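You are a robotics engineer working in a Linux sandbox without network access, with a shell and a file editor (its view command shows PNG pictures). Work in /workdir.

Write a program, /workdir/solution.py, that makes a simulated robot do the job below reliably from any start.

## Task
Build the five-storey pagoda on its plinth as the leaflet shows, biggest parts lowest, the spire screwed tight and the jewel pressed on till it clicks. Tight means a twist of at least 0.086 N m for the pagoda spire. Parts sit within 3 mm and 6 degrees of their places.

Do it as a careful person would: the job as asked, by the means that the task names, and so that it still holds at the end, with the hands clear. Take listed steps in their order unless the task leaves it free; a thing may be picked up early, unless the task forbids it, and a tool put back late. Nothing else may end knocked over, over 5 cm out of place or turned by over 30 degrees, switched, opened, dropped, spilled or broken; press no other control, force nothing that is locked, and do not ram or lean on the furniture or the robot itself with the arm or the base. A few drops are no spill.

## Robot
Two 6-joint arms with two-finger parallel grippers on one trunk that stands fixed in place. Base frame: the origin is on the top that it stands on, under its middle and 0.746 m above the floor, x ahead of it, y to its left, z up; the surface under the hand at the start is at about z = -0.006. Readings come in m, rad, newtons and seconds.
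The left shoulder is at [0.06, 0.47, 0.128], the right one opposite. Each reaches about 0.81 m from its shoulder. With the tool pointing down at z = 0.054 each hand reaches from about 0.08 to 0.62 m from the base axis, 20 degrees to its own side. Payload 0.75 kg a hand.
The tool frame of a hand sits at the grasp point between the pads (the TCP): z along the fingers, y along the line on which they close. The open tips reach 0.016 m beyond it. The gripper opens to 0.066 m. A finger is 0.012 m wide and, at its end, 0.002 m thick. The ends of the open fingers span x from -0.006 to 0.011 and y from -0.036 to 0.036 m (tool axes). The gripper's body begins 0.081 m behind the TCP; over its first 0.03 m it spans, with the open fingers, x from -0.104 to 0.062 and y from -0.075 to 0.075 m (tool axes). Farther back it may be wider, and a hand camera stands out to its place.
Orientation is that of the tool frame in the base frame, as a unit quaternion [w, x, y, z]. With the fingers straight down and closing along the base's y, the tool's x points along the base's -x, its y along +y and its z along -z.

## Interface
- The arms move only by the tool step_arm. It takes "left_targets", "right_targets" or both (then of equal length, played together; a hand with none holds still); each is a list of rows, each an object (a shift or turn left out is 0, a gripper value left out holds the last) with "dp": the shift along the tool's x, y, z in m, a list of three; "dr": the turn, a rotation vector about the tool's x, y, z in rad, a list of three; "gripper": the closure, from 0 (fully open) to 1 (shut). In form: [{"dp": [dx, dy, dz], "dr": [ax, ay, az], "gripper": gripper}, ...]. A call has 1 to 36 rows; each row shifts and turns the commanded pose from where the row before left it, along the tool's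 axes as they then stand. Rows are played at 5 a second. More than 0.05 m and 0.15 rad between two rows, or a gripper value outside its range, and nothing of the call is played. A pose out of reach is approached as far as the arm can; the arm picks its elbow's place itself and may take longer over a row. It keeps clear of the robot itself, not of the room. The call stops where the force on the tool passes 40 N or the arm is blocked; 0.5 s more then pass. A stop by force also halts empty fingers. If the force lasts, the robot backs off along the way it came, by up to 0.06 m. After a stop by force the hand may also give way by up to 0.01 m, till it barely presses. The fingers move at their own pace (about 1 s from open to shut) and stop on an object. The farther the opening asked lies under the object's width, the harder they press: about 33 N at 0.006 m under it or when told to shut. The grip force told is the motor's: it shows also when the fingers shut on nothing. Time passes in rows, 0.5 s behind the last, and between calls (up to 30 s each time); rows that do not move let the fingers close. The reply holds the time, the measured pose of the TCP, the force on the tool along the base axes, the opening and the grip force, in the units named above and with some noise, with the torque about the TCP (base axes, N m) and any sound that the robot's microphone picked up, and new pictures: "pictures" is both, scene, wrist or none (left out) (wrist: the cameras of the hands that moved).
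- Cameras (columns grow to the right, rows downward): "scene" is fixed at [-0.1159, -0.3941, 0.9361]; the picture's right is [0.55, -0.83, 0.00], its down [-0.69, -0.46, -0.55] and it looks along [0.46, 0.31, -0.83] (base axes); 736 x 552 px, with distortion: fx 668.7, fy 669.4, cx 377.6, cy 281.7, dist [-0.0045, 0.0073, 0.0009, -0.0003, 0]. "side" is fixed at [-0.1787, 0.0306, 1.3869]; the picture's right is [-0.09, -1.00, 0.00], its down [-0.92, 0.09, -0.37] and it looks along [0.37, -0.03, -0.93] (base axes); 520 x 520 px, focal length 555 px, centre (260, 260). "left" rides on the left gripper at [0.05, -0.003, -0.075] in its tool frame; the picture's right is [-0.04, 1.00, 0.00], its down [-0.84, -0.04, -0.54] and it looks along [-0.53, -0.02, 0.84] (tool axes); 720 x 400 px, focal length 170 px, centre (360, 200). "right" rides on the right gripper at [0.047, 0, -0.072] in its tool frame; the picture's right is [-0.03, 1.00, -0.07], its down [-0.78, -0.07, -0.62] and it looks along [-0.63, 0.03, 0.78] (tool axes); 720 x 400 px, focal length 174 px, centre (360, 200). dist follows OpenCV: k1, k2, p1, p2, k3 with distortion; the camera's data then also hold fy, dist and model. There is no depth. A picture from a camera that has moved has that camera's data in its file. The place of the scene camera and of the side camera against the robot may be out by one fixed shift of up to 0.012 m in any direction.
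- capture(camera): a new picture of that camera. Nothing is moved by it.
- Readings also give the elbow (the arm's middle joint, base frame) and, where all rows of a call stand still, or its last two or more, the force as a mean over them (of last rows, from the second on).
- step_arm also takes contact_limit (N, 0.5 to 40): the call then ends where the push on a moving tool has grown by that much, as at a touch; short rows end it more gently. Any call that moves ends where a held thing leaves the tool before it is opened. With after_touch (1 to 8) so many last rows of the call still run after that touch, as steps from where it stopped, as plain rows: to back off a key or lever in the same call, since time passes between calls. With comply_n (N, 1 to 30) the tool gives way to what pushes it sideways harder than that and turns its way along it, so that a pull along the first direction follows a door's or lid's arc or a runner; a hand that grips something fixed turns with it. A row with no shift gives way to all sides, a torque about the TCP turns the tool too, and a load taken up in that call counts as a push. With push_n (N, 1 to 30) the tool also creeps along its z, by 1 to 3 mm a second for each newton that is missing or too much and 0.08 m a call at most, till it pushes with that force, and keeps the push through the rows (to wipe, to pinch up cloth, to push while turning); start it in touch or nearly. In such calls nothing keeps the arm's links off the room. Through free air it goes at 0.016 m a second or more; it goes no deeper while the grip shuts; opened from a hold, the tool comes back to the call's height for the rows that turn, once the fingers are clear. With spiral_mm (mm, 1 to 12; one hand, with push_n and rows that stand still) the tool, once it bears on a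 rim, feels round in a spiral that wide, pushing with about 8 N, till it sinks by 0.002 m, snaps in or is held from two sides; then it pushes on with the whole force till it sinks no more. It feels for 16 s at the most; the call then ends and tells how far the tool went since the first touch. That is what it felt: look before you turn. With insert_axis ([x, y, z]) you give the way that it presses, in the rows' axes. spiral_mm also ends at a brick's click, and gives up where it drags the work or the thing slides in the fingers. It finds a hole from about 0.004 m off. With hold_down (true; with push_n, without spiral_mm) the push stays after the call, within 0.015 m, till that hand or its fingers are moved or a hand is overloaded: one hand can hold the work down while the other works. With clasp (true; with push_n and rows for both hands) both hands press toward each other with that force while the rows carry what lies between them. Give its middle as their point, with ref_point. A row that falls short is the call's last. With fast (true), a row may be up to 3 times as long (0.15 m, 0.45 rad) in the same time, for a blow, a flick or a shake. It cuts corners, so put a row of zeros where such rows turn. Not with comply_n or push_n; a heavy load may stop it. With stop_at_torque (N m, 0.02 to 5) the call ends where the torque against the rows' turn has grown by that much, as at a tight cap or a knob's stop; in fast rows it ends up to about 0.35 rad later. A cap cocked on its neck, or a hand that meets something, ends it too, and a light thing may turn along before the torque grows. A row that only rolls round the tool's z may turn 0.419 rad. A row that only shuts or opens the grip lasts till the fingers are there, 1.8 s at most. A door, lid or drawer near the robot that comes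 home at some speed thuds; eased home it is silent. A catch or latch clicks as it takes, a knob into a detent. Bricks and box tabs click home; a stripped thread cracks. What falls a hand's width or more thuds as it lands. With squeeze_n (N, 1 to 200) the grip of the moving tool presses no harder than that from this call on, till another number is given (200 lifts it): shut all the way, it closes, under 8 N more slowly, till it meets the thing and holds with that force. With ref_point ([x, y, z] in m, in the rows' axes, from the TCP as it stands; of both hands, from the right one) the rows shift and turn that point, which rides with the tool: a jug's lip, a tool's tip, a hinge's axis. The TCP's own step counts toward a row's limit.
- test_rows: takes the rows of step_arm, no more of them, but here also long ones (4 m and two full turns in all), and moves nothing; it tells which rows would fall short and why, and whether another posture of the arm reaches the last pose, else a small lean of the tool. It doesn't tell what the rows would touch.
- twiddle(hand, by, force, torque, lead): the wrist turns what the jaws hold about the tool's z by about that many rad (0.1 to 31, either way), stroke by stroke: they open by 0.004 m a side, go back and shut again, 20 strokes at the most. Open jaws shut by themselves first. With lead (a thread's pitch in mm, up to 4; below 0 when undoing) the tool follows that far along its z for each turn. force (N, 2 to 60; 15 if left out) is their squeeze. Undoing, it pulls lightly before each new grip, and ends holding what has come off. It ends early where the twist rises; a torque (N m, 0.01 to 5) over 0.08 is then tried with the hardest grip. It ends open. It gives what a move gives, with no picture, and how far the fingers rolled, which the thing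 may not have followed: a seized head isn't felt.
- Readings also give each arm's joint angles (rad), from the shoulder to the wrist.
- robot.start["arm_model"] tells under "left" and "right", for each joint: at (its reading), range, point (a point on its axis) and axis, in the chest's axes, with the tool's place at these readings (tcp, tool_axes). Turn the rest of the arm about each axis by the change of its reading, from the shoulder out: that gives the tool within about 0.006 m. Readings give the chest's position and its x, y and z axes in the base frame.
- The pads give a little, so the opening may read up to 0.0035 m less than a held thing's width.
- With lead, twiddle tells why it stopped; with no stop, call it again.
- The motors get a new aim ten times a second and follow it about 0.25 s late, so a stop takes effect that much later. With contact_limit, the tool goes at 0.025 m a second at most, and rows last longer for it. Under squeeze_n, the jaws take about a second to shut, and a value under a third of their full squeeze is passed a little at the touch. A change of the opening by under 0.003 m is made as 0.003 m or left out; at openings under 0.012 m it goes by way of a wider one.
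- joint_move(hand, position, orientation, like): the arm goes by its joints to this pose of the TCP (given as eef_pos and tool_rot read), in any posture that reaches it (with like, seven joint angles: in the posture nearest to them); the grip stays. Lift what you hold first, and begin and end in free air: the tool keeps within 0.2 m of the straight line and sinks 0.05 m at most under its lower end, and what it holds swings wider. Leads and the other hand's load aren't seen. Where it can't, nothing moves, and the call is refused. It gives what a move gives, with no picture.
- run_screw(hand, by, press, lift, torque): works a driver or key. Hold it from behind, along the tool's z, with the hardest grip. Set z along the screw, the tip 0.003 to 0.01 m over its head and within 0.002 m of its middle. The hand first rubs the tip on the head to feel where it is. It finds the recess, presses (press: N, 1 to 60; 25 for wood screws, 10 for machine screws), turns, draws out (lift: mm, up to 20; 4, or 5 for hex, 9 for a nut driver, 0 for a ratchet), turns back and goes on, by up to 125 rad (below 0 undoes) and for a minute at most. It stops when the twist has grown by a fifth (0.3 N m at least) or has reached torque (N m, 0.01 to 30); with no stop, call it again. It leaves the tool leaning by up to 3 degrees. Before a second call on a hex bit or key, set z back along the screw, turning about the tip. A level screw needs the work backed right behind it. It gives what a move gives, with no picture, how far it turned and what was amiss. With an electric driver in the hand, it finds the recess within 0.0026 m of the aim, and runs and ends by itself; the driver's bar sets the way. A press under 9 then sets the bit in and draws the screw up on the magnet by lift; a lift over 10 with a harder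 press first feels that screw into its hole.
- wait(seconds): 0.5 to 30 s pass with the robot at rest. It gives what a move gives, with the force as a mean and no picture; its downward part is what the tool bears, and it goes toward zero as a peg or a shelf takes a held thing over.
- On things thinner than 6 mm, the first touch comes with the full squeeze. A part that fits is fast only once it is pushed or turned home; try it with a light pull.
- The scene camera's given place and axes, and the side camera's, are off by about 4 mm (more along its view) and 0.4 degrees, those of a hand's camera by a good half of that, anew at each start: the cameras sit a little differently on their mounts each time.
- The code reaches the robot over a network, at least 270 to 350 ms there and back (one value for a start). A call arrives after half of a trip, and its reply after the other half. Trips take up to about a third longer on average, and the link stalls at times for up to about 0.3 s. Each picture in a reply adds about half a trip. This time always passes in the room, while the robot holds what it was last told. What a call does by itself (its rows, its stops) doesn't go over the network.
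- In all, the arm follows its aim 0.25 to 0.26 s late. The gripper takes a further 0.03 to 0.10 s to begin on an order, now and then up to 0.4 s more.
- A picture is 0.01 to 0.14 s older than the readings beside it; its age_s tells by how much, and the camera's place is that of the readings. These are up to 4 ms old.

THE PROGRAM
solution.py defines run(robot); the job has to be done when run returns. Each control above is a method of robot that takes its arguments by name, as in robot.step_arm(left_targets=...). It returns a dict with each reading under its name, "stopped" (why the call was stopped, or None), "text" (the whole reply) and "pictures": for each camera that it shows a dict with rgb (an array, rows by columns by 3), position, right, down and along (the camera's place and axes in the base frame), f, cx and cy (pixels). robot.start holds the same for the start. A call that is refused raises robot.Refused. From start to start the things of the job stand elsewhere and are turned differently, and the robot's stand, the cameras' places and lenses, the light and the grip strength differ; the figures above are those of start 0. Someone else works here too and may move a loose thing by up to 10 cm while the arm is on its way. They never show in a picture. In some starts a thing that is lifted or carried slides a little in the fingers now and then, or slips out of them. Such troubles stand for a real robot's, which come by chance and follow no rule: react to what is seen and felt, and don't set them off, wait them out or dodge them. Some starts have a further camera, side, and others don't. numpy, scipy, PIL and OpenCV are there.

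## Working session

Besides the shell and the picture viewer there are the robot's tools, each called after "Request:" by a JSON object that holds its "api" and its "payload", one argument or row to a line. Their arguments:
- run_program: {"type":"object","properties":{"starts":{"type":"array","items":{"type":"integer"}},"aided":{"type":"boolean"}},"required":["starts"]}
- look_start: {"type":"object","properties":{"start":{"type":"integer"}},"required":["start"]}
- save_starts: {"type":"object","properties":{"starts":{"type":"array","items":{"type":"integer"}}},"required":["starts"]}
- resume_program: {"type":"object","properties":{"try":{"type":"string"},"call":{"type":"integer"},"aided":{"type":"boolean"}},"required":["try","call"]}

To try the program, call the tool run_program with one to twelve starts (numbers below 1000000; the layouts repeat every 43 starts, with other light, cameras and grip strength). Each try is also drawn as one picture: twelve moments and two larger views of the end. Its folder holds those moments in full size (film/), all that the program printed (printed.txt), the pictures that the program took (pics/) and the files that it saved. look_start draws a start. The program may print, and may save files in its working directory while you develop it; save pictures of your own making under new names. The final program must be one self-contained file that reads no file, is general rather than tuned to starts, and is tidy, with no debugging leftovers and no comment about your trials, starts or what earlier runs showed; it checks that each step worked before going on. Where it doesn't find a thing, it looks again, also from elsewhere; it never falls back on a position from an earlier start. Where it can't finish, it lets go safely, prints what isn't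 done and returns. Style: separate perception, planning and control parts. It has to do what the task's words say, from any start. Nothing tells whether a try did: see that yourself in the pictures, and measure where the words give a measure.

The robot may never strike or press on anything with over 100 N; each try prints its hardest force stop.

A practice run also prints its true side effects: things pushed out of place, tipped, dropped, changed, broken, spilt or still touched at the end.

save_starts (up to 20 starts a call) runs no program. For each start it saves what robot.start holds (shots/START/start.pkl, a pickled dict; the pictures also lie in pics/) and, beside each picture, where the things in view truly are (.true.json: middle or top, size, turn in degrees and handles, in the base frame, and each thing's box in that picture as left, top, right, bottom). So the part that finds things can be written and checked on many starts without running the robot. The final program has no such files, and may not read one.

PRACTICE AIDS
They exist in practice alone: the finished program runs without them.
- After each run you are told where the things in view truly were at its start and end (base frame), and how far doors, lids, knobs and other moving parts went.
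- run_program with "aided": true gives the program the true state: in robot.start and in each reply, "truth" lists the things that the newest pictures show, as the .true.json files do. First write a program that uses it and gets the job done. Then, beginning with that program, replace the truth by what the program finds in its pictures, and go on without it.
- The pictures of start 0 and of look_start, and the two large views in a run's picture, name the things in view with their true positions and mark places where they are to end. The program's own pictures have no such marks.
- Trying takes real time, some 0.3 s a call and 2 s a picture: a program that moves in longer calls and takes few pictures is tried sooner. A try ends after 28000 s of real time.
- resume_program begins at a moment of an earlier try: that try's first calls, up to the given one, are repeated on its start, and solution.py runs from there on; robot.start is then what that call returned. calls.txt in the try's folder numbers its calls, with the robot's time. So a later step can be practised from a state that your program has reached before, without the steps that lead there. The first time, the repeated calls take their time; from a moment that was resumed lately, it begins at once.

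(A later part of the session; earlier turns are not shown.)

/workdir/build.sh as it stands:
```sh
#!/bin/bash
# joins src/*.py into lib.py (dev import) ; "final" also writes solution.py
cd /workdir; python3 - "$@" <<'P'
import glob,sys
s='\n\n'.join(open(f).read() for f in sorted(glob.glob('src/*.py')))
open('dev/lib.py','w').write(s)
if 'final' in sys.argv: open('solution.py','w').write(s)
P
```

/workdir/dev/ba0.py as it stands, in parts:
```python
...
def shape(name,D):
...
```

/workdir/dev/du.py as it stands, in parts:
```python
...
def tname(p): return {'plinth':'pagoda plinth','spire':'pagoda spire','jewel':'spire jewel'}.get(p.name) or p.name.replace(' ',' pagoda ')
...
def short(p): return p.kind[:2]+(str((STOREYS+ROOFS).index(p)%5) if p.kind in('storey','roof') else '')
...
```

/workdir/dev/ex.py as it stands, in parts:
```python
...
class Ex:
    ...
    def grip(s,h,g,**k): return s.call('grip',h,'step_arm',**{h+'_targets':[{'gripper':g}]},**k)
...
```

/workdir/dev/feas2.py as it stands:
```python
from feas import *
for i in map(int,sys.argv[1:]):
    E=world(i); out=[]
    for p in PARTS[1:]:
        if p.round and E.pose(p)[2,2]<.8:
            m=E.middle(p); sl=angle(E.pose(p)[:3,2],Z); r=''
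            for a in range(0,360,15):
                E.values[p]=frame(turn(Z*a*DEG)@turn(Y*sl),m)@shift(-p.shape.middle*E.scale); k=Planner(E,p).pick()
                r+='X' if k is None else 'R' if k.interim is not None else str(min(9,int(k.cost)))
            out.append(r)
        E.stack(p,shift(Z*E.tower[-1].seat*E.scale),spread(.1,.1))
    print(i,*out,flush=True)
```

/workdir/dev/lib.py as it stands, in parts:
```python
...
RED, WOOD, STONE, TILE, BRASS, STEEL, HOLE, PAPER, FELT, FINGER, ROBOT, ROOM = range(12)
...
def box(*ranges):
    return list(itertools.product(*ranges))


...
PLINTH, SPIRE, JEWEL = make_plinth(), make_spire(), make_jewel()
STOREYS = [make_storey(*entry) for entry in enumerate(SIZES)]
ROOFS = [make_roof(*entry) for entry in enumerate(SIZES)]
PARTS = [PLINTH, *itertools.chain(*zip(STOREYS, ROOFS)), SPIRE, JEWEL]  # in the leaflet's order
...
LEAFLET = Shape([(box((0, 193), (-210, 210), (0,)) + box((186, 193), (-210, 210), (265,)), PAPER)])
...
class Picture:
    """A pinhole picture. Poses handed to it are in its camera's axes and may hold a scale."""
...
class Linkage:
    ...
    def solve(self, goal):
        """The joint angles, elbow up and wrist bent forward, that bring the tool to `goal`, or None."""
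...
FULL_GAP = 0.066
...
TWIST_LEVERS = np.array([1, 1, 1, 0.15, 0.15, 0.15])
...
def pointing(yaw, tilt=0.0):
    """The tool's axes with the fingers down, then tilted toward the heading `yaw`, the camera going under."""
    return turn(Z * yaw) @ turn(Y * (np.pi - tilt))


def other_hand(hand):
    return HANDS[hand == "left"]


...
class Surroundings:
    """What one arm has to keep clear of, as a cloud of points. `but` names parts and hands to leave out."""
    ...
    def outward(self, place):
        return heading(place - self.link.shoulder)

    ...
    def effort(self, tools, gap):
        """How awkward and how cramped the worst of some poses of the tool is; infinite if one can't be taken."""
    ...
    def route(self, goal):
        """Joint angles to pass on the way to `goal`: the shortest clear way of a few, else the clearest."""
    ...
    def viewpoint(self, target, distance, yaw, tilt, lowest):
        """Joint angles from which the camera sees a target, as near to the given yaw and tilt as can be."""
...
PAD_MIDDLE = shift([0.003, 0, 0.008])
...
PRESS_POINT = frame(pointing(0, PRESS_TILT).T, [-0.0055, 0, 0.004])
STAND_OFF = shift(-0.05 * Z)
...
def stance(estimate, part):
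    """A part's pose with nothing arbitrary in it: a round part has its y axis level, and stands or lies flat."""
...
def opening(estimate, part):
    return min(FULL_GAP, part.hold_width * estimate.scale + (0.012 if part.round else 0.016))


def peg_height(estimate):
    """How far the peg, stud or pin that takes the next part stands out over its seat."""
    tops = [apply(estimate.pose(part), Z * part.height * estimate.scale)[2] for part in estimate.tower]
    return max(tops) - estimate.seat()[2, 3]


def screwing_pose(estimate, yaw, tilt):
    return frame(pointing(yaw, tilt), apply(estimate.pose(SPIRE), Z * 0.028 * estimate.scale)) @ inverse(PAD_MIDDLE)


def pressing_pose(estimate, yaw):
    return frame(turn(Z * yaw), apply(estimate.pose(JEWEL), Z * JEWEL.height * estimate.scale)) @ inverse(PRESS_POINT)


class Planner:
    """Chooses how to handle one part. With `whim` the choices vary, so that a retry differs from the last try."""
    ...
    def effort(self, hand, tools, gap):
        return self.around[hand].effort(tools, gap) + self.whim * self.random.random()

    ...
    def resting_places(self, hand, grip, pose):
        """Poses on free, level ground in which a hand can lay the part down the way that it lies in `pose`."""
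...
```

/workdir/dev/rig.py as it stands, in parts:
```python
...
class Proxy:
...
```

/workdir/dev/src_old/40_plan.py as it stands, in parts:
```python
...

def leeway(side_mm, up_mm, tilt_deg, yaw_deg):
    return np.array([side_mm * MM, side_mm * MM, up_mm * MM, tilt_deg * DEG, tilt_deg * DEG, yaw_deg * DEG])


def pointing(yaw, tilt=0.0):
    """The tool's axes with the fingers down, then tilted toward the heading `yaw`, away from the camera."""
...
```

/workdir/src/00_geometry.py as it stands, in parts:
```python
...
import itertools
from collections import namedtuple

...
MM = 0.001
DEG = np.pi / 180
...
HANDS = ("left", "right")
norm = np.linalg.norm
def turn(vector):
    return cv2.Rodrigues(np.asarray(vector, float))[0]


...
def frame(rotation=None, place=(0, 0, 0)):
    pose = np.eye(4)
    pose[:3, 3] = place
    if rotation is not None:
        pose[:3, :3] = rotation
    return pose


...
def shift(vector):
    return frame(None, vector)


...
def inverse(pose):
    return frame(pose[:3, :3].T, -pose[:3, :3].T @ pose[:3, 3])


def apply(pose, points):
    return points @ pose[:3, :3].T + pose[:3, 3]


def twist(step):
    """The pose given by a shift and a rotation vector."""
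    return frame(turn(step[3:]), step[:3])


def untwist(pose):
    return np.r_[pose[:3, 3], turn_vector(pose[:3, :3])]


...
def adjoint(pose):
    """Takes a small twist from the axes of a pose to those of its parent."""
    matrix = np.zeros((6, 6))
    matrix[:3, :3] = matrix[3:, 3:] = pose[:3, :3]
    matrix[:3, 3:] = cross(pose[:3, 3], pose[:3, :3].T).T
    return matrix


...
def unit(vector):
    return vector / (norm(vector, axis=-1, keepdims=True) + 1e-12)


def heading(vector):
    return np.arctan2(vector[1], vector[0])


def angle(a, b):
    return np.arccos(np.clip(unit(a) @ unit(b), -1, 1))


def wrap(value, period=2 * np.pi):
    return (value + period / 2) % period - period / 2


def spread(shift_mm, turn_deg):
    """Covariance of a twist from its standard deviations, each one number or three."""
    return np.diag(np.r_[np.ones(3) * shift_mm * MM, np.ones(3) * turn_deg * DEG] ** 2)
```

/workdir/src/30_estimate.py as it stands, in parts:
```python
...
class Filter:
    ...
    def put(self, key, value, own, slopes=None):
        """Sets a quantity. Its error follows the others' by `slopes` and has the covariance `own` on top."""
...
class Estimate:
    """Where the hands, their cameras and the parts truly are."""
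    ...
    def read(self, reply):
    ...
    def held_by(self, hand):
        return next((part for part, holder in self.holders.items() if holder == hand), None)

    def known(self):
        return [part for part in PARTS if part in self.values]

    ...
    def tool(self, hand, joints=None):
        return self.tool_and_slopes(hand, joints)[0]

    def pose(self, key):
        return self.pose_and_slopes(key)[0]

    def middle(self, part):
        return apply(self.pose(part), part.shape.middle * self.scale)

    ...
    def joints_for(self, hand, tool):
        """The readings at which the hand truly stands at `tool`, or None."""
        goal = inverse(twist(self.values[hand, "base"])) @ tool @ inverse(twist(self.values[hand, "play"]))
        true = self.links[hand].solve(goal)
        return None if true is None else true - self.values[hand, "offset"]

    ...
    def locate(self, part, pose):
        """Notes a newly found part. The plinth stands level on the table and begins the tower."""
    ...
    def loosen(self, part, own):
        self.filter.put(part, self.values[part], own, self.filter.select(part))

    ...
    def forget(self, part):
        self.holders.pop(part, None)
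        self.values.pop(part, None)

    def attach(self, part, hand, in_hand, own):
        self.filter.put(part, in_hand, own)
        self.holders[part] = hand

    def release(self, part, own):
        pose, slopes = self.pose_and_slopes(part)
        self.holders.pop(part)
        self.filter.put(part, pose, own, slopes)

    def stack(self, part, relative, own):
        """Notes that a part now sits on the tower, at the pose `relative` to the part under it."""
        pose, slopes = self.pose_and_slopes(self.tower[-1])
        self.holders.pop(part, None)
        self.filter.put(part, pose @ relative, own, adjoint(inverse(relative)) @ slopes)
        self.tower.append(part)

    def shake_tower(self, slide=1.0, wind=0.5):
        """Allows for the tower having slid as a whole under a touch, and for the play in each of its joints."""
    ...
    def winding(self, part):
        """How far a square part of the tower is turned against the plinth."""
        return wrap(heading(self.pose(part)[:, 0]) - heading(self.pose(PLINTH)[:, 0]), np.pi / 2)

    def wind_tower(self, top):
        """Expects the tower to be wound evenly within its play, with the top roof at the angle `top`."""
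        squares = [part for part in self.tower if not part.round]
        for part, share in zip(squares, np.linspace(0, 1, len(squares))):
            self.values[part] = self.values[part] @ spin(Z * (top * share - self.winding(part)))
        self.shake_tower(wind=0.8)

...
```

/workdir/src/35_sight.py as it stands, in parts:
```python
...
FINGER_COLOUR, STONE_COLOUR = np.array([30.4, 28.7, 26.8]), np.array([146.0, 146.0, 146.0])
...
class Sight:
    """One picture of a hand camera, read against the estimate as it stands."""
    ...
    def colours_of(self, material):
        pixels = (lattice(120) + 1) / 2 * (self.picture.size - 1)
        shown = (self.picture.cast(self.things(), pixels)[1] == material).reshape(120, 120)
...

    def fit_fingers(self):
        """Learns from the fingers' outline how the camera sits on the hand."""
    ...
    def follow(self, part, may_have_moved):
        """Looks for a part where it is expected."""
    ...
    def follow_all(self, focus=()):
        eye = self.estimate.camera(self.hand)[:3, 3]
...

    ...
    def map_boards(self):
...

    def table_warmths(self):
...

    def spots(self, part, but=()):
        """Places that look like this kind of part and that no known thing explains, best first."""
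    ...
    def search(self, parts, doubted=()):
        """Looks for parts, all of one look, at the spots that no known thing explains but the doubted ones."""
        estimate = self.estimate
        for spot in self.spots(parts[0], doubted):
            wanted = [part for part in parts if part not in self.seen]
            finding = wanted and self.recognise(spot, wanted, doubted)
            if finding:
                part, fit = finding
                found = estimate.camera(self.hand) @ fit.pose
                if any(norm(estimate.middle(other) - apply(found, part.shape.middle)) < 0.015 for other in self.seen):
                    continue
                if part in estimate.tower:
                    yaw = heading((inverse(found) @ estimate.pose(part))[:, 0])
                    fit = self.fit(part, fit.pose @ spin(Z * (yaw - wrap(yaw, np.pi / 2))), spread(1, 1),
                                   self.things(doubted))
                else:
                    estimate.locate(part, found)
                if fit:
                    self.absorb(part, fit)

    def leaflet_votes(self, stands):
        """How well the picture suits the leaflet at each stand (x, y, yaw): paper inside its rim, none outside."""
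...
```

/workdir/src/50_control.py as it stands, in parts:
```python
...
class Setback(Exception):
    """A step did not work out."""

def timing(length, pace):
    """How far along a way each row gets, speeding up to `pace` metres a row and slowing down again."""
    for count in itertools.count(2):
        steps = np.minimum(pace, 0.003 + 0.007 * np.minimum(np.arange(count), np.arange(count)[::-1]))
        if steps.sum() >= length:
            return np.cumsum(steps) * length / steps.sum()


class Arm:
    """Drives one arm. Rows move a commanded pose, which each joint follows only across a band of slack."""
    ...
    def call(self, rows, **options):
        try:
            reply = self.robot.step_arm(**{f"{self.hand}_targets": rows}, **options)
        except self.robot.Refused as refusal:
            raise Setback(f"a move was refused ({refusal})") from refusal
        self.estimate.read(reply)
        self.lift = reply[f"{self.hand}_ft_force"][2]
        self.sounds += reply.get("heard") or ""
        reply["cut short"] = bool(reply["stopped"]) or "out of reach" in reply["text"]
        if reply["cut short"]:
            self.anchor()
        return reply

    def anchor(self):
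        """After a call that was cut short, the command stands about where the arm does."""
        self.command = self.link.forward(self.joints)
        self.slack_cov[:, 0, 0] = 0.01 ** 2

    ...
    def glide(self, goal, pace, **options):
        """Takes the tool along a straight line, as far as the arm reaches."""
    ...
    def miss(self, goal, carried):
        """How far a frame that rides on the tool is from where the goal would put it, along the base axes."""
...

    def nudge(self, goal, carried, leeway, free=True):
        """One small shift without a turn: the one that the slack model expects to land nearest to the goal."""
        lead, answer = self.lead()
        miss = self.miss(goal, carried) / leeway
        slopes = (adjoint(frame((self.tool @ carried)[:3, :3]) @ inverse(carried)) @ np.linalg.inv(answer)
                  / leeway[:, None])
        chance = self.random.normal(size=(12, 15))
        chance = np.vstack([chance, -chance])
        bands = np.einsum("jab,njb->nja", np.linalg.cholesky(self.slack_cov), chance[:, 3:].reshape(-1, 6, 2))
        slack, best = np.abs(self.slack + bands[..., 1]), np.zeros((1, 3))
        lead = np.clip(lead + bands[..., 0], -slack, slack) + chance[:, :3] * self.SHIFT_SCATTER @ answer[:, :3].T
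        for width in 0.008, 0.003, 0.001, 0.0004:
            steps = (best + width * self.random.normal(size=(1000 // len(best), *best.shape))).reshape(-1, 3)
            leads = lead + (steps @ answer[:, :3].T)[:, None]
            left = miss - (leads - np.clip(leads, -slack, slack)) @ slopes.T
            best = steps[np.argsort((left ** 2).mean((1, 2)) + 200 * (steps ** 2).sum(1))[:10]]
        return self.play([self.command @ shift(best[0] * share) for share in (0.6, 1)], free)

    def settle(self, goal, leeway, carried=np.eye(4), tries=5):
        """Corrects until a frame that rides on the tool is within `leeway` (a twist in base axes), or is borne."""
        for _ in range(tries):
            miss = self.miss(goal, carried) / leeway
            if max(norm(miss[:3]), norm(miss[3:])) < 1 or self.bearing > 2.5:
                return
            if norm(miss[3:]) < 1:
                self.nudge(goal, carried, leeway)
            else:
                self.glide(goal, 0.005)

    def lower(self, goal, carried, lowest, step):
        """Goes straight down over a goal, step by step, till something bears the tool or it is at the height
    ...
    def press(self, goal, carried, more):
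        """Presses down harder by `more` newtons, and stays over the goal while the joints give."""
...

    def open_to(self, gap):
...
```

```bash
cd /workdir && python3 - <<'P'
f='/workdir/src/50_control.py'; s=open(f).read()
s=s.replace('''def timing(length, pace):''','''def leeway(side_mm, up_mm, tilt_deg, yaw_deg):
    return np.array([side_mm * MM, side_mm * MM, up_mm * MM, tilt_deg * DEG, tilt_deg * DEG, yaw_deg * DEG])


def timing(length, pace):''')
s=s.replace('''            self.anchor()
        return reply
''','''            self.anchor()
        load = self.estimate.held_by(self.hand)
        if load and self.gap < 0.8 * load.hold_width - 2 * MM:
            self.estimate.release(load, spread(20, 30))
            raise Setback(f"the {load.name} slipped out of the fingers")
        return reply
''',1)
s=s.replace("def nudge(self, goal, carried, leeway, free=True):","def nudge(self, goal, carried, allowed, free=True):")
s=s.replace("miss = self.miss(goal, carried) / leeway\n        slopes","miss = self.miss(goal, carried) / allowed\n        slopes").replace("/ leeway[:, None])","/ allowed[:, None])")
s=s.replace("def settle(self, goal, leeway, carried","def settle(self, goal, allowed, carried").replace("within `leeway` (a twist in base axes)","within `allowed` (a twist in base axes)").replace("self.miss(goal, carried) / leeway\n            if","self.miss(goal, carried) / allowed\n            if").replace("self.nudge(goal, carried, leeway)\n","self.nudge(goal, carried, allowed)\n")
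s+='''

class Body:
    """Both arms with their cameras. One arm works at a time while the other waits out of its way."""

    def __init__(self, robot):
        self.estimate = Estimate(robot.start)
        self.arms = {hand: Arm(robot, self.estimate, hand) for hand in HANDS}
        self.gains, self.table_warmths, self.working = {}, dict.fromkeys(HANDS, 0.5), None
        for hand in HANDS:
            colours = Sight(self.estimate, hand, Picture(robot.start["pictures"][hand])).colours_of(FINGER)
            self.gains[hand] = FINGER_COLOUR / colours[colours.sum(1) <= np.percentile(colours.sum(1), 60)].mean(0)

    def look(self, hand, focus=()):
        """Takes a picture and follows the known parts in it. Those in `focus` may have moved."""
        shot = self.arms[hand].call([{}], pictures="wrist")["pictures"][hand]
        self.estimate.let_slide(hand)
        sight = Sight(self.estimate, hand, Picture(shot, self.gains[hand], self.table_warmths[hand]))
        sight.follow_all(focus)
        return sight

    def travel(self, hand, joints):
        if joints is None:
            raise Setback(f"the {hand} arm can't reach there")
        if self.working == other_hand(hand):
            self.park(self.working)
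        self.working = hand
        path = Surroundings(self.estimate, hand).route(joints)
        if path is None:
            raise Setback(f"the {hand} arm has no clear way")
        if self.arms[hand].follow(path, 0.022 if self.estimate.held_by(hand) else 0.032)["stopped"]:
            raise Setback(f"the {hand} arm was stopped on its way")

    def bring(self, hand, tool):
        self.travel(hand, self.estimate.joints_for(hand, tool))

    def park(self, hand):
        link = self.estimate.links[hand]
        self.travel(hand, link.solve(frame(pointing(0), link.shoulder + [0.24, 0, 0.14])))
        self.working = None

    def view(self, hand, target, distance, aside=0.0, tilt=10 * DEG, focus=()):
        """Looks at a target from some distance, turned by `aside` from the way out from the shoulder."""
        around = Surroundings(self.estimate, hand, HANDS)
        self.travel(hand, around.viewpoint(np.array(target), distance, around.outward(target) + aside, tilt,
                                           lowest=min(0.11, 0.45 * distance)))
        return self.look(hand, focus)
'''
open(f,'w').write(s)
f='/workdir/src/30_estimate.py'; s=open(f).read()
s=s.replace('''    def attach(self, part, hand, in_hand, own):
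        self.filter.put(part, in_hand, own)
        self.holders[part] = hand
''','''    def attach(self, part, hand, in_hand, own):
        """Notes that a hand holds a part; the covariance `own` is in the tool's axes."""
        self.filter.put(part, in_hand, adjoint(inverse(in_hand)) @ own @ adjoint(inverse(in_hand)).T)
        self.holders[part] = hand

    def let_slide(self, hand):
        """Allows for a held part having crept along the pads."""
        part = self.held_by(hand)
        if part:
            back = adjoint(inverse(self.values[part]) @ shift(0.01 * Z))
            self.loosen(part, back @ spread([0.3, 0.02, 0.3], [0.05, 0.5, 0.05]) @ back.T)
''')
open(f,'w').write(s)
P
cat > src/60_job.py <<'EOF'
# ======================================================================================================
# The job: finding the parts
# ======================================================================================================

FAR, NEAR = 0.29, 0.14  # distances of the camera for a sweep and for a close look


def nearest_hand(place):
    return HANDS[int(place[1] < 0)]


class Scout:
    """Takes the cameras to where they find what is asked for."""

    LOOKOUTS = np.array(box((0.06, 0.2, 0.34, 0.48), (-0.48, -0.3, -0.1, 0.1, 0.3, 0.48), (0,)))
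    STANDS = np.array(box(np.arange(0.3, 0.72, 0.012), np.arange(-0.3, 0.3, 0.02), np.arange(-30, 31, 4) * DEG))

    def __init__(self, body):
        self.body, self.estimate = body, body.estimate
        self.votes = np.zeros(len(self.STANDS))

    def glance(self, hand, *how, **more):
        """A view that may be out of the arm's reach; then it gives None."""
        try:
            return self.body.view(hand, *how, **more)
        except Setback:
            return None

    def survey(self):
        """Finds the plinth, the leaflet, the boards and the parts, and learns the arms' errors on the way."""
        for hand in sorted(HANDS, key=lambda hand: -self.estimate.tool(hand)[2, 3]):
            self.body.park(hand)
        for hand, side in zip(HANDS, (1, -1)):
            self.calibrate(hand, side)
            for ahead in 0.08, 0.24, 0.38, 0.5:
                sight = self.glance(hand, [ahead, 0.28 * side, 0], FAR, side * max(0, 0.45 - ahead) * 3, 0)
                if sight:
                    self.note_leaflet(sight)
                    for kind in STOREYS + ROOFS, [SPIRE]:
                        unknown = [part for part in kind if part not in self.estimate.values]
                        if unknown:
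                            sight.search(unknown)
                    sight.map_boards()
        for part in PARTS:
            if part not in self.estimate.values:
                self.find(part)

    def calibrate(self, hand, side):
        """Looks at the plinth from several sides. Its grey stone also tells the camera's colour cast."""
        body, estimate = self.body, self.estimate
        for ahead, across in box((0.28, 0.18, 0.38), (0.08, -0.03, 0.2)):
            sight = self.glance(hand, [ahead, across * side, 0], FAR, side * 50 * DEG)
            if sight:
                sight.fit_fingers()
                sight.search([PLINTH], [PLINTH])
                if PLINTH in sight.seen:
                    break
        else:
            raise Setback("the plinth was not found")
        cast = STONE_COLOUR / np.median(sight.colours_of(STONE), 0)
        body.gains[hand] = body.gains[hand] * cast / cast.mean() ** 0.6
        warmths = [[body.table_warmths[hand]]]
        for aside, tilt, distance in (50 * side, 15, 0.22), (0, 40, 0.26), (-50 * side, 15, 0.22):
            sight = self.glance(hand, estimate.middle(PLINTH), distance, aside * DEG, tilt * DEG)
            if sight:
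                sight.fit_fingers()
                sight.search([PLINTH], [PLINTH])
                self.votes += sight.leaflet_votes(self.STANDS)
                warmths.append(sight.table_warmths())
        body.table_warmths[hand] = np.median(np.concatenate(warmths))

    def note_leaflet(self, sight):
        self.votes += sight.leaflet_votes(self.STANDS)
        x, y, yaw = self.STANDS[self.votes.argmax()]
        self.estimate.fixtures["leaflet"] = LEAFLET, frame(turn(Z * yaw), [x, y, self.estimate.table])

    def find(self, part):
        """Looks for a loose part where it was last and then all over the table, closely at whatever may be it."""
        estimate, examined = self.estimate, np.zeros((0, 3))
        last = estimate.middle(part) * [1, 1, 0] if part in estimate.values else np.mean(
            [estimate.middle(other) for other in estimate.known() if other.kind != "roof"], 0) * [0.7, 1, 0]
        estimate.forget(part)
        for place in [last, *sorted(self.LOOKOUTS, key=lambda place: norm(place - last))]:
            sight = self.glance(nearest_hand(place), place, FAR)
            if not sight:
                continue
            if not part.round:
                sight.search([part])
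            for spot in [] if part in sight.seen else sight.spots(part)[:3]:
                if part not in estimate.values and (norm(examined - spot, axis=1) > 0.03).all():
                    examined = np.vstack([examined, spot])
                    self.examine(part, spot)
            if part in estimate.values:
                return
        raise Setback(f"the {part.name} was not found")

    def examine(self, part, spot):
        """Recognises a part afresh from close by, and takes a second view from another side."""
        self.estimate.forget(part)
        hand, distance, sightings = nearest_hand(spot), NEAR + 0.8 * part.shape.radius, 0
        for aside, tilt in np.array([(50, 25), (-50, 25), (0, 0)]) * DEG:
            sight = self.glance(hand, spot, distance, aside, tilt, focus=[part])
            if sight:
                sight.search([part], [part])
                sight.map_boards()
                sightings += part in sight.seen
                if sightings != 1:
                    return

    def study(self, part):
        """Makes sure of a loose part's pose before a grip is chosen."""
        if part in self.estimate.values:
            last = self.estimate.pose(part)
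            self.examine(part, [*self.estimate.middle(part)[:2], self.estimate.table + 0.01])
            if part in self.estimate.values:
                return
            self.estimate.locate(part, last)
        self.find(part)

    def check_tower(self, hand):
        """Finds the top of the tower again. Parts that are no longer on it count as loose."""
        estimate = self.estimate
        for aside in np.array([0, 50, -50]) * DEG:
            top = estimate.tower[-1]
            sight = self.body.view(hand, estimate.middle(top), NEAR if top.round else 0.2, aside, 20 * DEG, [top])
            sight.search([part for part in estimate.tower if not part.round][-1:], estimate.tower)
            if top in sight.seen:
                return
        while len(estimate.tower) > 1 and estimate.tower[-1] not in sight.seen:
            estimate.tower.pop()
            sight.search(estimate.tower[-1:], estimate.tower)


# ======================================================================================================
# The job: building
# ======================================================================================================

class Stacker:
    """Takes a part from where it lies and puts it on the tower."""

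    ASIDES = [np.zeros(3)] * 2 + [turn(Z * way * DEG) @ X * 1.3 * MM for way in (0, 180, 90, 270)]

    def __init__(self, body, scout):
        self.body, self.scout, self.estimate = body, scout, body.estimate
        self.lay = np.eye(4)  # how the part in the hand lay before

    def add(self, part, attempt):
        if attempt or part.round:
            self.scout.study(part)
        pick = Planner(self.estimate, part, attempt).pick()
        if pick is None:
            raise Setback(f"the fingers can't get at the {part.name}")
        self.take(part, pick, wary=attempt < 2)
        if pick.interim is None:
            self.put_on(part, pick.hand, attempt)
        else:
            self.lay_down(part, pick.hand, pick.interim)

    def take(self, part, pick, wary):
        body, estimate, arm = self.body, self.estimate, self.body.arms[pick.hand]

        def goal(back=0.0):
            return stance(estimate, part) @ pick.grip @ shift(-back * Z)

        def check(strictly):
            seen = part in body.look(pick.hand, [part]).seen
            if (strictly and not seen) or norm(untwist(inverse(planned) @ goal()) * TWIST_LEVERS) > 0.03:
                raise Setback(f"the {part.name} is not where it was")

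        planned = goal()
        arm.open_to(opening(estimate, part))
        body.bring(pick.hand, goal() @ STAND_OFF)
        check(True)
        arm.glide(goal(0.015), 0.01)
        arm.settle(goal(0.015), leeway(1.5, 3, 1, 1), tries=2)
        check(wary)
        arm.glide(shift(2 * MM * Z) @ goal(), 0.004)
        arm.settle(goal(), leeway(1, 1, 1.2, 1.5), PAD_MIDDLE)
        self.lay = stance(estimate, part)
        along_pads = untwist(inverse(arm.tool) @ goal()) * [1, 0, 1, 0, 1, 0]
        arm.open_to(0)
        if abs(arm.gap + 1.1 * MM - part.hold_width * estimate.scale) > (3 if part.round else 1.8) * MM:
            raise Setback(f"the fingers shut to {arm.gap / MM:.0f} mm, which doesn't suit the {part.name}")
        estimate.attach(part, pick.hand, twist(along_pads) @ inverse(pick.grip), spread([0.7, 0.3, 0.7], [1, 1.5, 0.7]))
        arm.glide(shift(0.05 * Z) @ arm.tool, 0.008)
        body.look(pick.hand, [part])

    def put_on(self, part, hand, attempt):
        body, estimate, arm = self.body, self.estimate, self.body.arms[hand]
        top = estimate.tower[-1]

        def goal(height=0.0, aside=0.0):
            return shift(Z * height + aside) @ estimate.seat(yaw) @ inverse(estimate.values[part])

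        for _ in range(2):
            cost, yaw = Planner(estimate, part, attempt).seat(hand, inverse(estimate.values[part]))
            if cost == np.inf or estimate.tower[-1] is not top:
                raise Setback(f"the {part.name} can't go on the tower as it stands")
            peg = peg_height(estimate)
            clear_of_view = -unit(goal()[:3, 0] * [1, 1, 0]) * (0 if part.round else part.width / 2 + 0.01)
            stops = (goal(peg + 0.02, clear_of_view * share) for share in (1, 0.5))
            around = Surroundings(estimate, hand, HANDS)
            body.bring(hand, next((stop for stop in stops if around.effort([stop], arm.gap) < 2), goal(peg + 0.02)))
            if set(estimate.tower[-2:]) & set(body.look(hand, [part, top]).seen):
                break
            self.scout.check_tower(hand)
        for aside in self.ASIDES:
            arm.glide(goal(peg + 0.012), 0.01)
            arm.glide(goal(peg + 0.005), 0.004)
            arm.settle(goal(peg + 0.004), leeway(1, 2, 0.6, 0.6), estimate.values[part])
            body.look(hand, [part])
            arm.settle(goal(peg + 0.002, aside), leeway(0.5, 1.5, 0.9, 0.9), estimate.values[part])
            left = arm.lower(goal(0, aside), estimate.values[part], peg - 0.004, 0.002)
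            if left < peg - 0.004:
                left = arm.lower(goal(0, aside), estimate.values[part], 0, 0.003 if part.round else 0.006)
            if left < min(0.005, peg / 2):
                break
            estimate.shake_tower()
        else:
            arm.glide(goal(peg + 0.02), 0.006)
            raise Setback(f"the {part.name} didn't go on")
        self.let_go(part, hand)
        estimate.shake_tower()
        self.confirm(part, hand, yaw)

    def confirm(self, part, hand, yaw):
        """Counts a part to the tower once a picture shows it on its seat."""
        estimate, seat = self.estimate, self.estimate.seat(yaw)
        seen = part in self.body.look(hand, [part]).seen or any(
            part in self.body.view(hand, seat[:3, 3], NEAR + part.height, aside * DEG, 25 * DEG, [part]).seen
            for aside in (30, -30))
        off = inverse(estimate.seat(yaw)) @ estimate.pose(part)
        if (not seen or norm(apply(off, part.shape.middle)[:2]) > 2.5 * MM
                or abs(off[2, 3]) > (5 if part.round else 2.5) * MM):
            raise Setback(f"the {part.name} doesn't sit on the tower")
        estimate.stack(part, inverse(estimate.pose(estimate.tower[-1])) @ estimate.seat(yaw),
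                       spread([0.3, 0.3, 2 if part.round else 0.3], 0.5))

    def let_go(self, part, hand):
        arm = self.body.arms[hand]
        self.estimate.release(part, spread(1, 1.5))
        arm.open_to(arm.gap + (0.022 if part.round else 0.016))
        arm.glide(arm.tool @ STAND_OFF, 0.008)

    def lay_down(self, part, hand, pose):
        arm, in_hand = self.body.arms[hand], self.estimate.values[part]
        goal = pose @ inverse(in_hand)
        self.body.bring(hand, shift(0.05 * Z) @ goal)
        arm.glide(shift(0.008 * Z) @ goal, 0.008)
        arm.lower(goal, in_hand, -0.004, 0.0025)
        self.let_go(part, hand)

    def free_hands(self):
        """After a setback: lays down what a hand holds, or else opens it and draws it back."""
        for hand, arm in self.body.arms.items():
            part = self.estimate.held_by(hand)
            if part:
                places = Planner(self.estimate, part).resting_places(hand, inverse(self.estimate.values[part]), self.lay)
                self.lay_down(part, hand, next(places, self.lay))
            elif hand == self.body.working:
                arm.open_to(arm.gap + 0.016)
                arm.glide(arm.tool @ STAND_OFF, 0.01)


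class Finisher:
    """Screws the spire tight, squares the tower up again and presses the jewel home."""

    SNUG_TORQUE, TIGHT_TORQUE = 0.06, 0.11  # N m
    HARDEST_PRESS = 33  # N

    def __init__(self, body):
        self.body, self.estimate = body, body.estimate
        self.tight = self.square = self.clicked = False

    def straddle(self, attempt):
        """Brings open fingers round the spire from the side."""
        estimate, strokes = self.estimate, Planner(self.estimate, SPIRE, attempt).strokes()
        if strokes is None:
            raise Setback("no hand can turn the spire where it stands")
        arm = self.body.arms[strokes.hand]
        arm.open_to(0.048)
        self.body.bring(strokes.hand, self.beside(strokes))
        if SPIRE not in self.body.look(strokes.hand, [SPIRE]).seen:
            raise Setback("the spire is not where it was")
        arm.glide(screwing_pose(estimate, strokes.middle, strokes.tilt), 0.012)
        return strokes

    def beside(self, strokes):
        return (shift(turn(Z * strokes.middle) @ [-0.045, 0, 0.01])
                @ screwing_pose(self.estimate, strokes.middle, strokes.tilt))

    def swing(self, strokes, to, **options):
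        """Swings the tool round the spire's axis to the heading `to`."""
        arm, estimate = self.body.arms[strokes.hand], self.estimate
        now = strokes.middle + wrap(heading(arm.tool[:, 1]) - np.pi / 2 - strokes.middle)
        path = [estimate.joints_for(strokes.hand, screwing_pose(estimate, yaw, strokes.tilt))
                for yaw in np.linspace(now, to, int(abs(to - now) / (5 * DEG)) + 2)[1:]]
        return arm.follow([joints for joints in path if joints is not None], 0.04, **options)

    def stroke(self, strokes, first, last, torque):
        """Grips the spire, turns it and lets go. Tells whether the torque ended the turn."""
        arm = self.body.arms[strokes.hand]
        self.swing(strokes, first)
        arm.settle(shift(MM * Z) @ screwing_pose(self.estimate, first, strokes.tilt), leeway(1.5, 2, 2, 5), PAD_MIDDLE, 2)
        arm.open_to(0)
        if abs(arm.gap - SPIRE.hold_width) > 4 * MM:
            raise Setback("the fingers missed the spire")
        reply = self.swing(strokes, last, free=False, stop_at_torque=torque)
        arm.open_to(0.045)
        return bool(reply["stopped"])

    def withdraw(self, strokes):
        self.swing(strokes, strokes.middle)
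        self.body.arms[strokes.hand].glide(self.beside(strokes), 0.015)

    def tighten(self, attempt):
        """Long strokes run the spire down. Once it is snug, short ones tighten it, so that it can't roll far
        in the fingers if they slip."""
        estimate, strokes = self.estimate, self.straddle(attempt)
        firm_stops = short_strokes = 0
        for count in range(int(8 * 360 * DEG / (strokes.first - strokes.last)) + 6):
            if short_strokes:
                stopped = self.stroke(strokes, strokes.middle + 17 * DEG, strokes.middle - 17 * DEG, self.TIGHT_TORQUE)
                firm_stops, short_strokes = firm_stops + stopped, 2 if stopped else short_strokes - 1
            else:
                short_strokes = 2 * self.stroke(strokes, strokes.first, strokes.last, self.SNUG_TORQUE)
                firm_stops *= bool(short_strokes)
            if firm_stops == 2:
                self.tight = True
                break
            if short_strokes or count % 4 == 0:
                self.watch(strokes.hand, -8 * DEG if count == 0 else None)
        self.withdraw(strokes)

    def watch(self, hand, winding=None):
        """Looks at the tower after a stroke, expecting its top roof to be wound by some angle."""
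        if winding is None:
            self.estimate.shake_tower()
        else:
            self.estimate.wind_tower(winding)
        self.body.look(hand)

    def square_up(self, attempt):
        """Screwing winds the storeys round within their play; a turn back by the spire lines them up again."""
        estimate, strokes = self.estimate, self.straddle(attempt)
        self.watch(strokes.hand)
        for _ in range(3):
            windings = [estimate.winding(roof) for roof in ROOFS]
            self.square = np.abs(windings).max() < 3.5 * DEG
            if self.square:
                break
            back = np.clip(-windings[-1] - 0.3 * windings[1], -15 * DEG, 15 * DEG)
            self.stroke(strokes, strokes.middle - back / 2, strokes.middle + back / 2, self.SNUG_TORQUE)
            self.watch(strokes.hand, 0.0)
        self.withdraw(strokes)

    def press_jewel(self, attempt):
        body, estimate = self.body, self.estimate
        cost, hand, yaw = Planner(estimate, JEWEL, attempt).press()
        if cost == np.inf:
            raise Setback("no hand can press on the jewel where it stands")
        arm = body.arms[hand]

        def goal(height=0.0):
            return shift(height * Z) @ pressing_pose(estimate, yaw)

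        arm.open_to(0.04)
        body.bring(hand, goal(0.02) @ shift(-0.03 * Z))
        if not {SPIRE, JEWEL} & set(body.look(hand, [SPIRE]).seen):
            raise Setback("the spire is not where it was")
        arm.open_to(0)
        arm.glide(goal(0.012), 0.008)
        arm.settle(goal(0.006), leeway(0.8, 2, 1.5, 1.5), PRESS_POINT, 4)
        arm.sounds = ""
        arm.lower(goal(), PRESS_POINT, -0.006, 0.002)
        for _ in range(16):
            self.clicked = "snap" in arm.sounds or "click" in arm.sounds
            if self.clicked or arm.lift > self.HARDEST_PRESS or arm.miss(goal(), PRESS_POINT)[2] > 0.006:
                break
            arm.press(goal(), PRESS_POINT, 3)
        arm.glide(goal(0.015), 0.004, free=False)
        arm.glide(arm.tool @ STAND_OFF, 0.015)
        arm.open_to(FULL_GAP)


class Job:
    """Works through the leaflet's steps, trying each again after a setback."""

    TRIES = 7

    def __init__(self, robot):
        self.body = Body(robot)
        self.scout, self.finisher = Scout(self.body), Finisher(self.body)
        self.stacker = Stacker(self.body, self.scout)
        self.surveyed = False

    def survey(self, _):
        self.scout.survey()
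        self.surveyed = True

    def open_steps(self):
        tower, finisher = self.body.estimate.tower, self.finisher
        adding = [(part in tower, f"put the {part.name} on", functools.partial(self.stacker.add, part))
                  for part in PARTS[1:]]
        steps = [(self.surveyed, "find the parts", self.survey), *adding[:-1],
                 (finisher.tight, "screw the spire tight", finisher.tighten),
                 (finisher.square, "square the storeys up", finisher.square_up), adding[-1],
                 (finisher.clicked, "press the jewel till it clicks", finisher.press_jewel)]
        return [(name, action) for done, name, action in steps if not done]

    def attempt(self, name, action, *arguments):
        try:
            action(*arguments)
        except Setback as setback:
            print(f"Trying to {name}: {setback}.")
            return False
        return True

    def work(self):
        tries = Counter()
        while self.open_steps() and tries[self.open_steps()[0][0]] < self.TRIES:
            name, action = self.open_steps()[0]
            if not self.attempt(name, action, tries[name]):
                self.attempt("free the hands", self.stacker.free_hands)
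            tries[name] += 1
        if self.body.working:
            self.attempt("clear the hands", self.body.park, self.body.working)
        left = [name for name, _ in self.open_steps()]
        print("Not done: " + "; ".join(left) + "." if left else "The pagoda is built.")


def run(robot):
    Job(robot).work()
EOF
python3 - <<'P'
f='/workdir/src/00_geometry.py'; s=open(f).read()
s=s.replace("from collections import namedtuple","from collections import Counter, namedtuple"); open(f,'w').write(s)
f='/workdir/src/35_sight.py'; s=open(f).read()
s=s.replace('''        for spot in self.spots(parts[0], doubted):
            wanted''','''        for spot in self.spots(parts[0], doubted) if set(parts) - set(self.seen) else ():
            wanted''')
open(f,'w').write(s)
P
./build.sh; grep -h "stopped" runs/03*/trace.txt | cut -c1-420 | head -5; python3 -c "
import pickle;L=pickle.load(open('/workdir/runs/005_start0/log.pkl','rb'));print(L[3][1]['text'][:1500]); print(L[3][1].keys()); print(L[3][1].get('truth',[])[:2])"
```

```text
667 [0.1+34.5] 1628.6 step r 36 {'stop_at_torque': 0.1} [0.3113, -0.0652, 0.2566] [-1.8, -2.3, -0.8] [0.04, -0.12, 0.01] 0.0164 25.0 {'stopped': 'stopped in row 17 (right hand): the torque grew by the amount asked; the commanded pose is now the measured one', 'stops so far': '1, the hardest at 41 N', 'stopped in row 17 (right hand)': 'the torque grew by the amount asked; the commanded pose is now the measured one'}
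  STROKE 10 35 [-1.02 -0.28 -0.78 -0.64 -9.2  -0.  ] [-1.8, -2.3, -0.8] [0.04, -0.12, 0.01] -0.069 {'stopped': 'stopped in row 17 (right hand): the torque grew by the amount asked; the commanded pose is now the measured one', 'stopped in row 17 (right hand)': 'the torque grew by the amount asked; the commanded pose is now the measured one'}
677 [0.0+13.8] 1657.1 step r 10 {'stop_at_torque': 0.1} [0.3032, -0.0612, 0.2551] [-1.0, 0.7, -0.1] [0.03, -0.01, 0.02] 0.0 5.5 {'stopped': 'stopped in row 6 (right hand): the held thing left the tool; the commanded pose is now the measured one', 'heard': 'thud, thud', 'stops so far': '1, the hardest at 41 N', 'stopped in row 6 (right hand)': 'the held thing left the tool; the commanded pose is now the measured one'}
  STROKE 11 -59 [-4.39  1.65  2.53  9.89 -8.53 -0.04] [-1.0, 0.7, -0.1] [0.03, -0.01, 0.02] -0.002 {'stopped': 'stopped in row 6 (right hand): the held thing left the tool; the commanded pose is now the measured one', 'heard': 'thud, thud', 'stopped in row 6 (right hand)': 'the held thing left the tool; the commanded pose is now the measured one'}
749 [0.0+26.4] 1812.0 step r 17 {'stop_at_torque': 0.04} [0.3104, -0.0655, 0.2546] [-1.3, -1.9, 0.4] [0.06, -0.07, -0.05] 0.0164 33.3 {'stopped': 'stopped in row 12 (right hand): the torque grew by the amount asked; the commanded pose is now the measured one', 'stops so far': '1, the hardest at 41 N', 'stopped in row 12 (right hand)': 'the torque grew by the amount asked; the commanded pose is now the measured one'}
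time_s: 7.0
left_eef_pos: [0.3949, 0.4703, 0.2034]
left_tool_rot: [-0.007, 0.004, 1.0, 0.003]
left_ft_force: [1.7, 0.2, 0.5]
left_mean force: [0.78, -0.03, 0.87]
left_wrist_torque: [-0.03, 0.09, -0.02]
left_finger_gap: 0.066
left_grip_force: 0.1
left_joint angles: [0.002, -0.068, 0.0, 1.733, -0.005, 1.491, -0.005]
left_elbow: [0.099, 0.4698, 0.4309]
right_eef_pos: [0.3018, -0.3016, 0.1176]
right_tool_rot: [-0.006, -0.343, 0.939, -0.007]
right_ft_force: [2.0, 2.3, -0.3]
right_mean force: [2.0, 1.64, -0.12]
right_wrist_torque: [-0.09, 0.07, 0.0]
right_finger_gap: 0.066
right_grip_force: 0.0
right_joint angles: [0.614, -0.127, 0.0, 2.094, -0.01, 1.19, -0.082]
right_elbow: [0.077, -0.4581, 0.4329]
right joints allow a turn about the tool's z of: [3.142, -2.967]
chest position: [-0.0, 0.0, 0.128]
chest axes: [[1.0, 0.0, 0.0], [0.0, 1.0, 0.0], [0.0, 0.0, 1.0]]
dict_keys(['stopped', 'text', 'time_s', 'left_eef_pos', 'left_tool_rot', 'left_ft_force', 'left_mean force', 'left_wrist_torque', 'left_finger_gap', 'left_grip_force', 'left_joint angles', 'left_elbow', 'right_eef_pos', 'right_tool_rot', 'right_ft_force', 'right_mean force', 'right_wrist_torque', 'right_finger_gap', 'right_grip_force', 'right_joint angles', 'right_elbow', "right joints allow a turn about the tool's z of", 'chest position', 'chest axes', 'truth', 'pictures', 'cmd'])
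[{'name': 'pagoda plinth', 'centre': [0.313, -0.065, 0.008], 'size': [0.121, 0.121, 0.029], 'yaw': -89.0, 'tilt': 0, 'foot_top_z': [-0.006, 0.022]}, {'name': 'biggest pagoda storey', 'centre': [0.258, -0.268, 0.028], 'size': [0.054, 0.054, 0.055], 'yaw': -180.0, 'tilt': 0, 'foot_top_z': [0.001, 0.056]}]
```

```bash
cd /workdir && df -h /workdir | tail -1; free -m | head -2; cat > dev/harness.py <<'EOF'
from rig import *
import gzip,traceback,resource
PX=[None]
def say(*a):
    px=PX[0]; print(' ',*a,file=px.f,flush=True); print(px.n,*a,file=open('say.txt','a'))
def err(E,p):
    T=PX[0].T
    if tname(p) not in T or p not in E.values: return ''
    t=T[tname(p)]; return '%s%s %.0f/%d'%(short(p),((E.middle(p)-t['centre'])*1000).round(1),angle(E.pose(p)[:3,2],Z)/DEG,t['tilt'])
def wrapm(cls,name,after=None,before=None):
    f=getattr(cls,name)
    def g(s,*a,**k):
        if before: before(s,*a,**k)
        r=f(s,*a,**k)
        if after: after(s,r,*a,**k)
        return r
    g.__name__=name; setattr(cls,name,g)
def seen(S): return ' '.join('%s:%d/%d'%(short(p),q*10,c) for p,(q,c) in S.seen.items())
def pre_follow(S,focus=()):
    pic=S.picture; px=PX[0]
    with gzip.open('v%03d.pk'%px.n,'wb',1) as f:
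        shot=dict(px.last['pictures'][S.hand]); g=pic.rgb.reshape(-1,3).sum(0,dtype=float)/shot['rgb'].reshape(-1,3).sum(0); shot['rgb']=cv2.imencode('.png',shot['rgb'])[1]
        pickle.dump((S.estimate,S.hand,shot,g,pic.table_warmth,focus),f)
def post_follow(S,r,focus=()): say('look',S.hand[0],seen(S),'|',*[err(S.estimate,p)+('' if p in S.seen else ' UNSEEN') for p in focus])
wrapm(Sight,'follow_all',post_follow,pre_follow)
wrapm(Sight,'search',lambda S,r,parts,doubted=(): say('search',*[err(S.estimate,p) or short(p) for p in parts if p in S.seen],'| not',*[short(p) for p in parts if p not in S.seen]))
wrapm(Arm,'settle',lambda A,r,goal,al,carried=np.eye(4),tries=5: say('settle',(A.miss(goal,carried)*1000).round(1),'b %.1f'%A.bearing))
wrapm(Arm,'lower',lambda A,r,goal,carried,*a: say('lower',(A.miss(goal,carried)*1000).round(1),'b %.1f'%A.bearing))
wrapm(Arm,'press',lambda A,r,goal,carried,*a: say('press',(A.miss(goal,carried)*1000).round(1),A.lift,A.sounds))
wrapm(Planner,'pick',lambda P,k: say('pick',k and (round(k.cost,1),k.hand,round(np.arctan2(-k.grip[2,0],-k.grip[2,2])/DEG),k.interim is not None)))
wrapm(Planner,'strokes',lambda P,k: say('strokes',k and (k.hand,np.array(k[1:])/DEG)))
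wrapm(Stacker,'take',lambda s,r,part,pick,**k: say('held',(untwist(s.estimate.values[part]@pick.grip)*1000).round(1),'gap',round((s.estimate.gaps[pick.hand]-part.hold_width*s.estimate.scale)*1000,1)))
def tw(E):
    T=PX[0].T; return np.round([E.winding(p)/DEG for p in ROOFS]),[round(wrap(T[tname(p)]['yaw']-T['pagoda plinth']['yaw'],90)) for p in ROOFS if T],T and (T['pagoda plinth']['yaw'],T['pagoda spire']['yaw'],T['pagoda spire']['foot_top_z']),'h %.1f'%((E.pose(SPIRE)[2,3]-E.pose(ROOFS[4])[2,3]-ROOFS[4].seat*E.scale)*1000)
wrapm(Finisher,'stroke',lambda s,r,k,a,b,t: say('stroke',round((a-b)/DEG),t,r))
wrapm(Finisher,'watch',lambda s,r,*a: say('watch',*tw(s.estimate)))
def post_survey(s,r):
    E=s.estimate; say('scale %.3f'%E.scale,s.body.gains,s.body.table_warmths,*[err(E,p)+';' for p in PARTS]); L=E.fixtures['leaflet'][1]; say('leaflet',apply(L,X*.096),heading(L[:,0])/DEG-90,PX[0].T.get('pagoda leaflet'))
wrapm(Scout,'survey',post_survey)
def pre_attempt(s,name,action,*a):
    say('STEP',name,*a,'t',PX[0].__dict__.get('last',{}).get('time_s')); pickle.dump((PX[0],(s,)),gzip.open('c%03d.ck'%PX[0].n,'wb',1))
    if STOP[0] and STOP[0] in name: raise KeyboardInterrupt
wrapm(Job,'attempt',None,pre_attempt)
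STOP=[None]
def lprint(*a): say('PRINT',*a); print(PX[0].n,*[str(x)[-70:] for x in a])
lib.print=lprint
def go(robot,ck=None,stop=None):
    STOP[0]=stop; t0=time.time()
    if ck:
        px,(job,)=pickle.load(gzip.open('/workdir/runs/'+ck+'.ck')); n,T=px.n,px.T; px.__init__(robot); px.n=n; px.T={**T,**px.T}; PX[0]=px
    else: PX[0]=px=Proxy(robot); job=Job(px)
    try: job.work()
    except KeyboardInterrupt: pass
    except Exception: say(traceback.format_exc()); print(traceback.format_exc()[-300:])
    print(px.n,'calls %.0f min cpu %.0f s %d MB'%((time.time()-t0)/60,time.process_time(),resource.getrusage(0).ru_maxrss/1000))
EOF
cat > dev/pk.py <<'EOF'
from du import *
import gzip
def pk(run,n):
    E,h,shot,g,w,focus=pickle.load(gzip.open(glob.glob('/workdir/runs/%s/v%03d.pk'%(run,n))[0])); shot['rgb']=cv2.imdecode(shot['rgb'],1)
    return Sight(E,h,Picture(shot,g,w)),focus
EOF
cat > solution.py <<'EOF'
import sys; sys.path.insert(0,'/workdir/dev')
from harness import *
def run(robot): go(robot,stop='big storey')
EOF
python3 -c "import solution"
```

```text
/dev/vda        252G  3.2G   78G   4% /
               total        used        free      shared  buff/cache   available
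Mem:            3984         335        3432          13         438        3649
```

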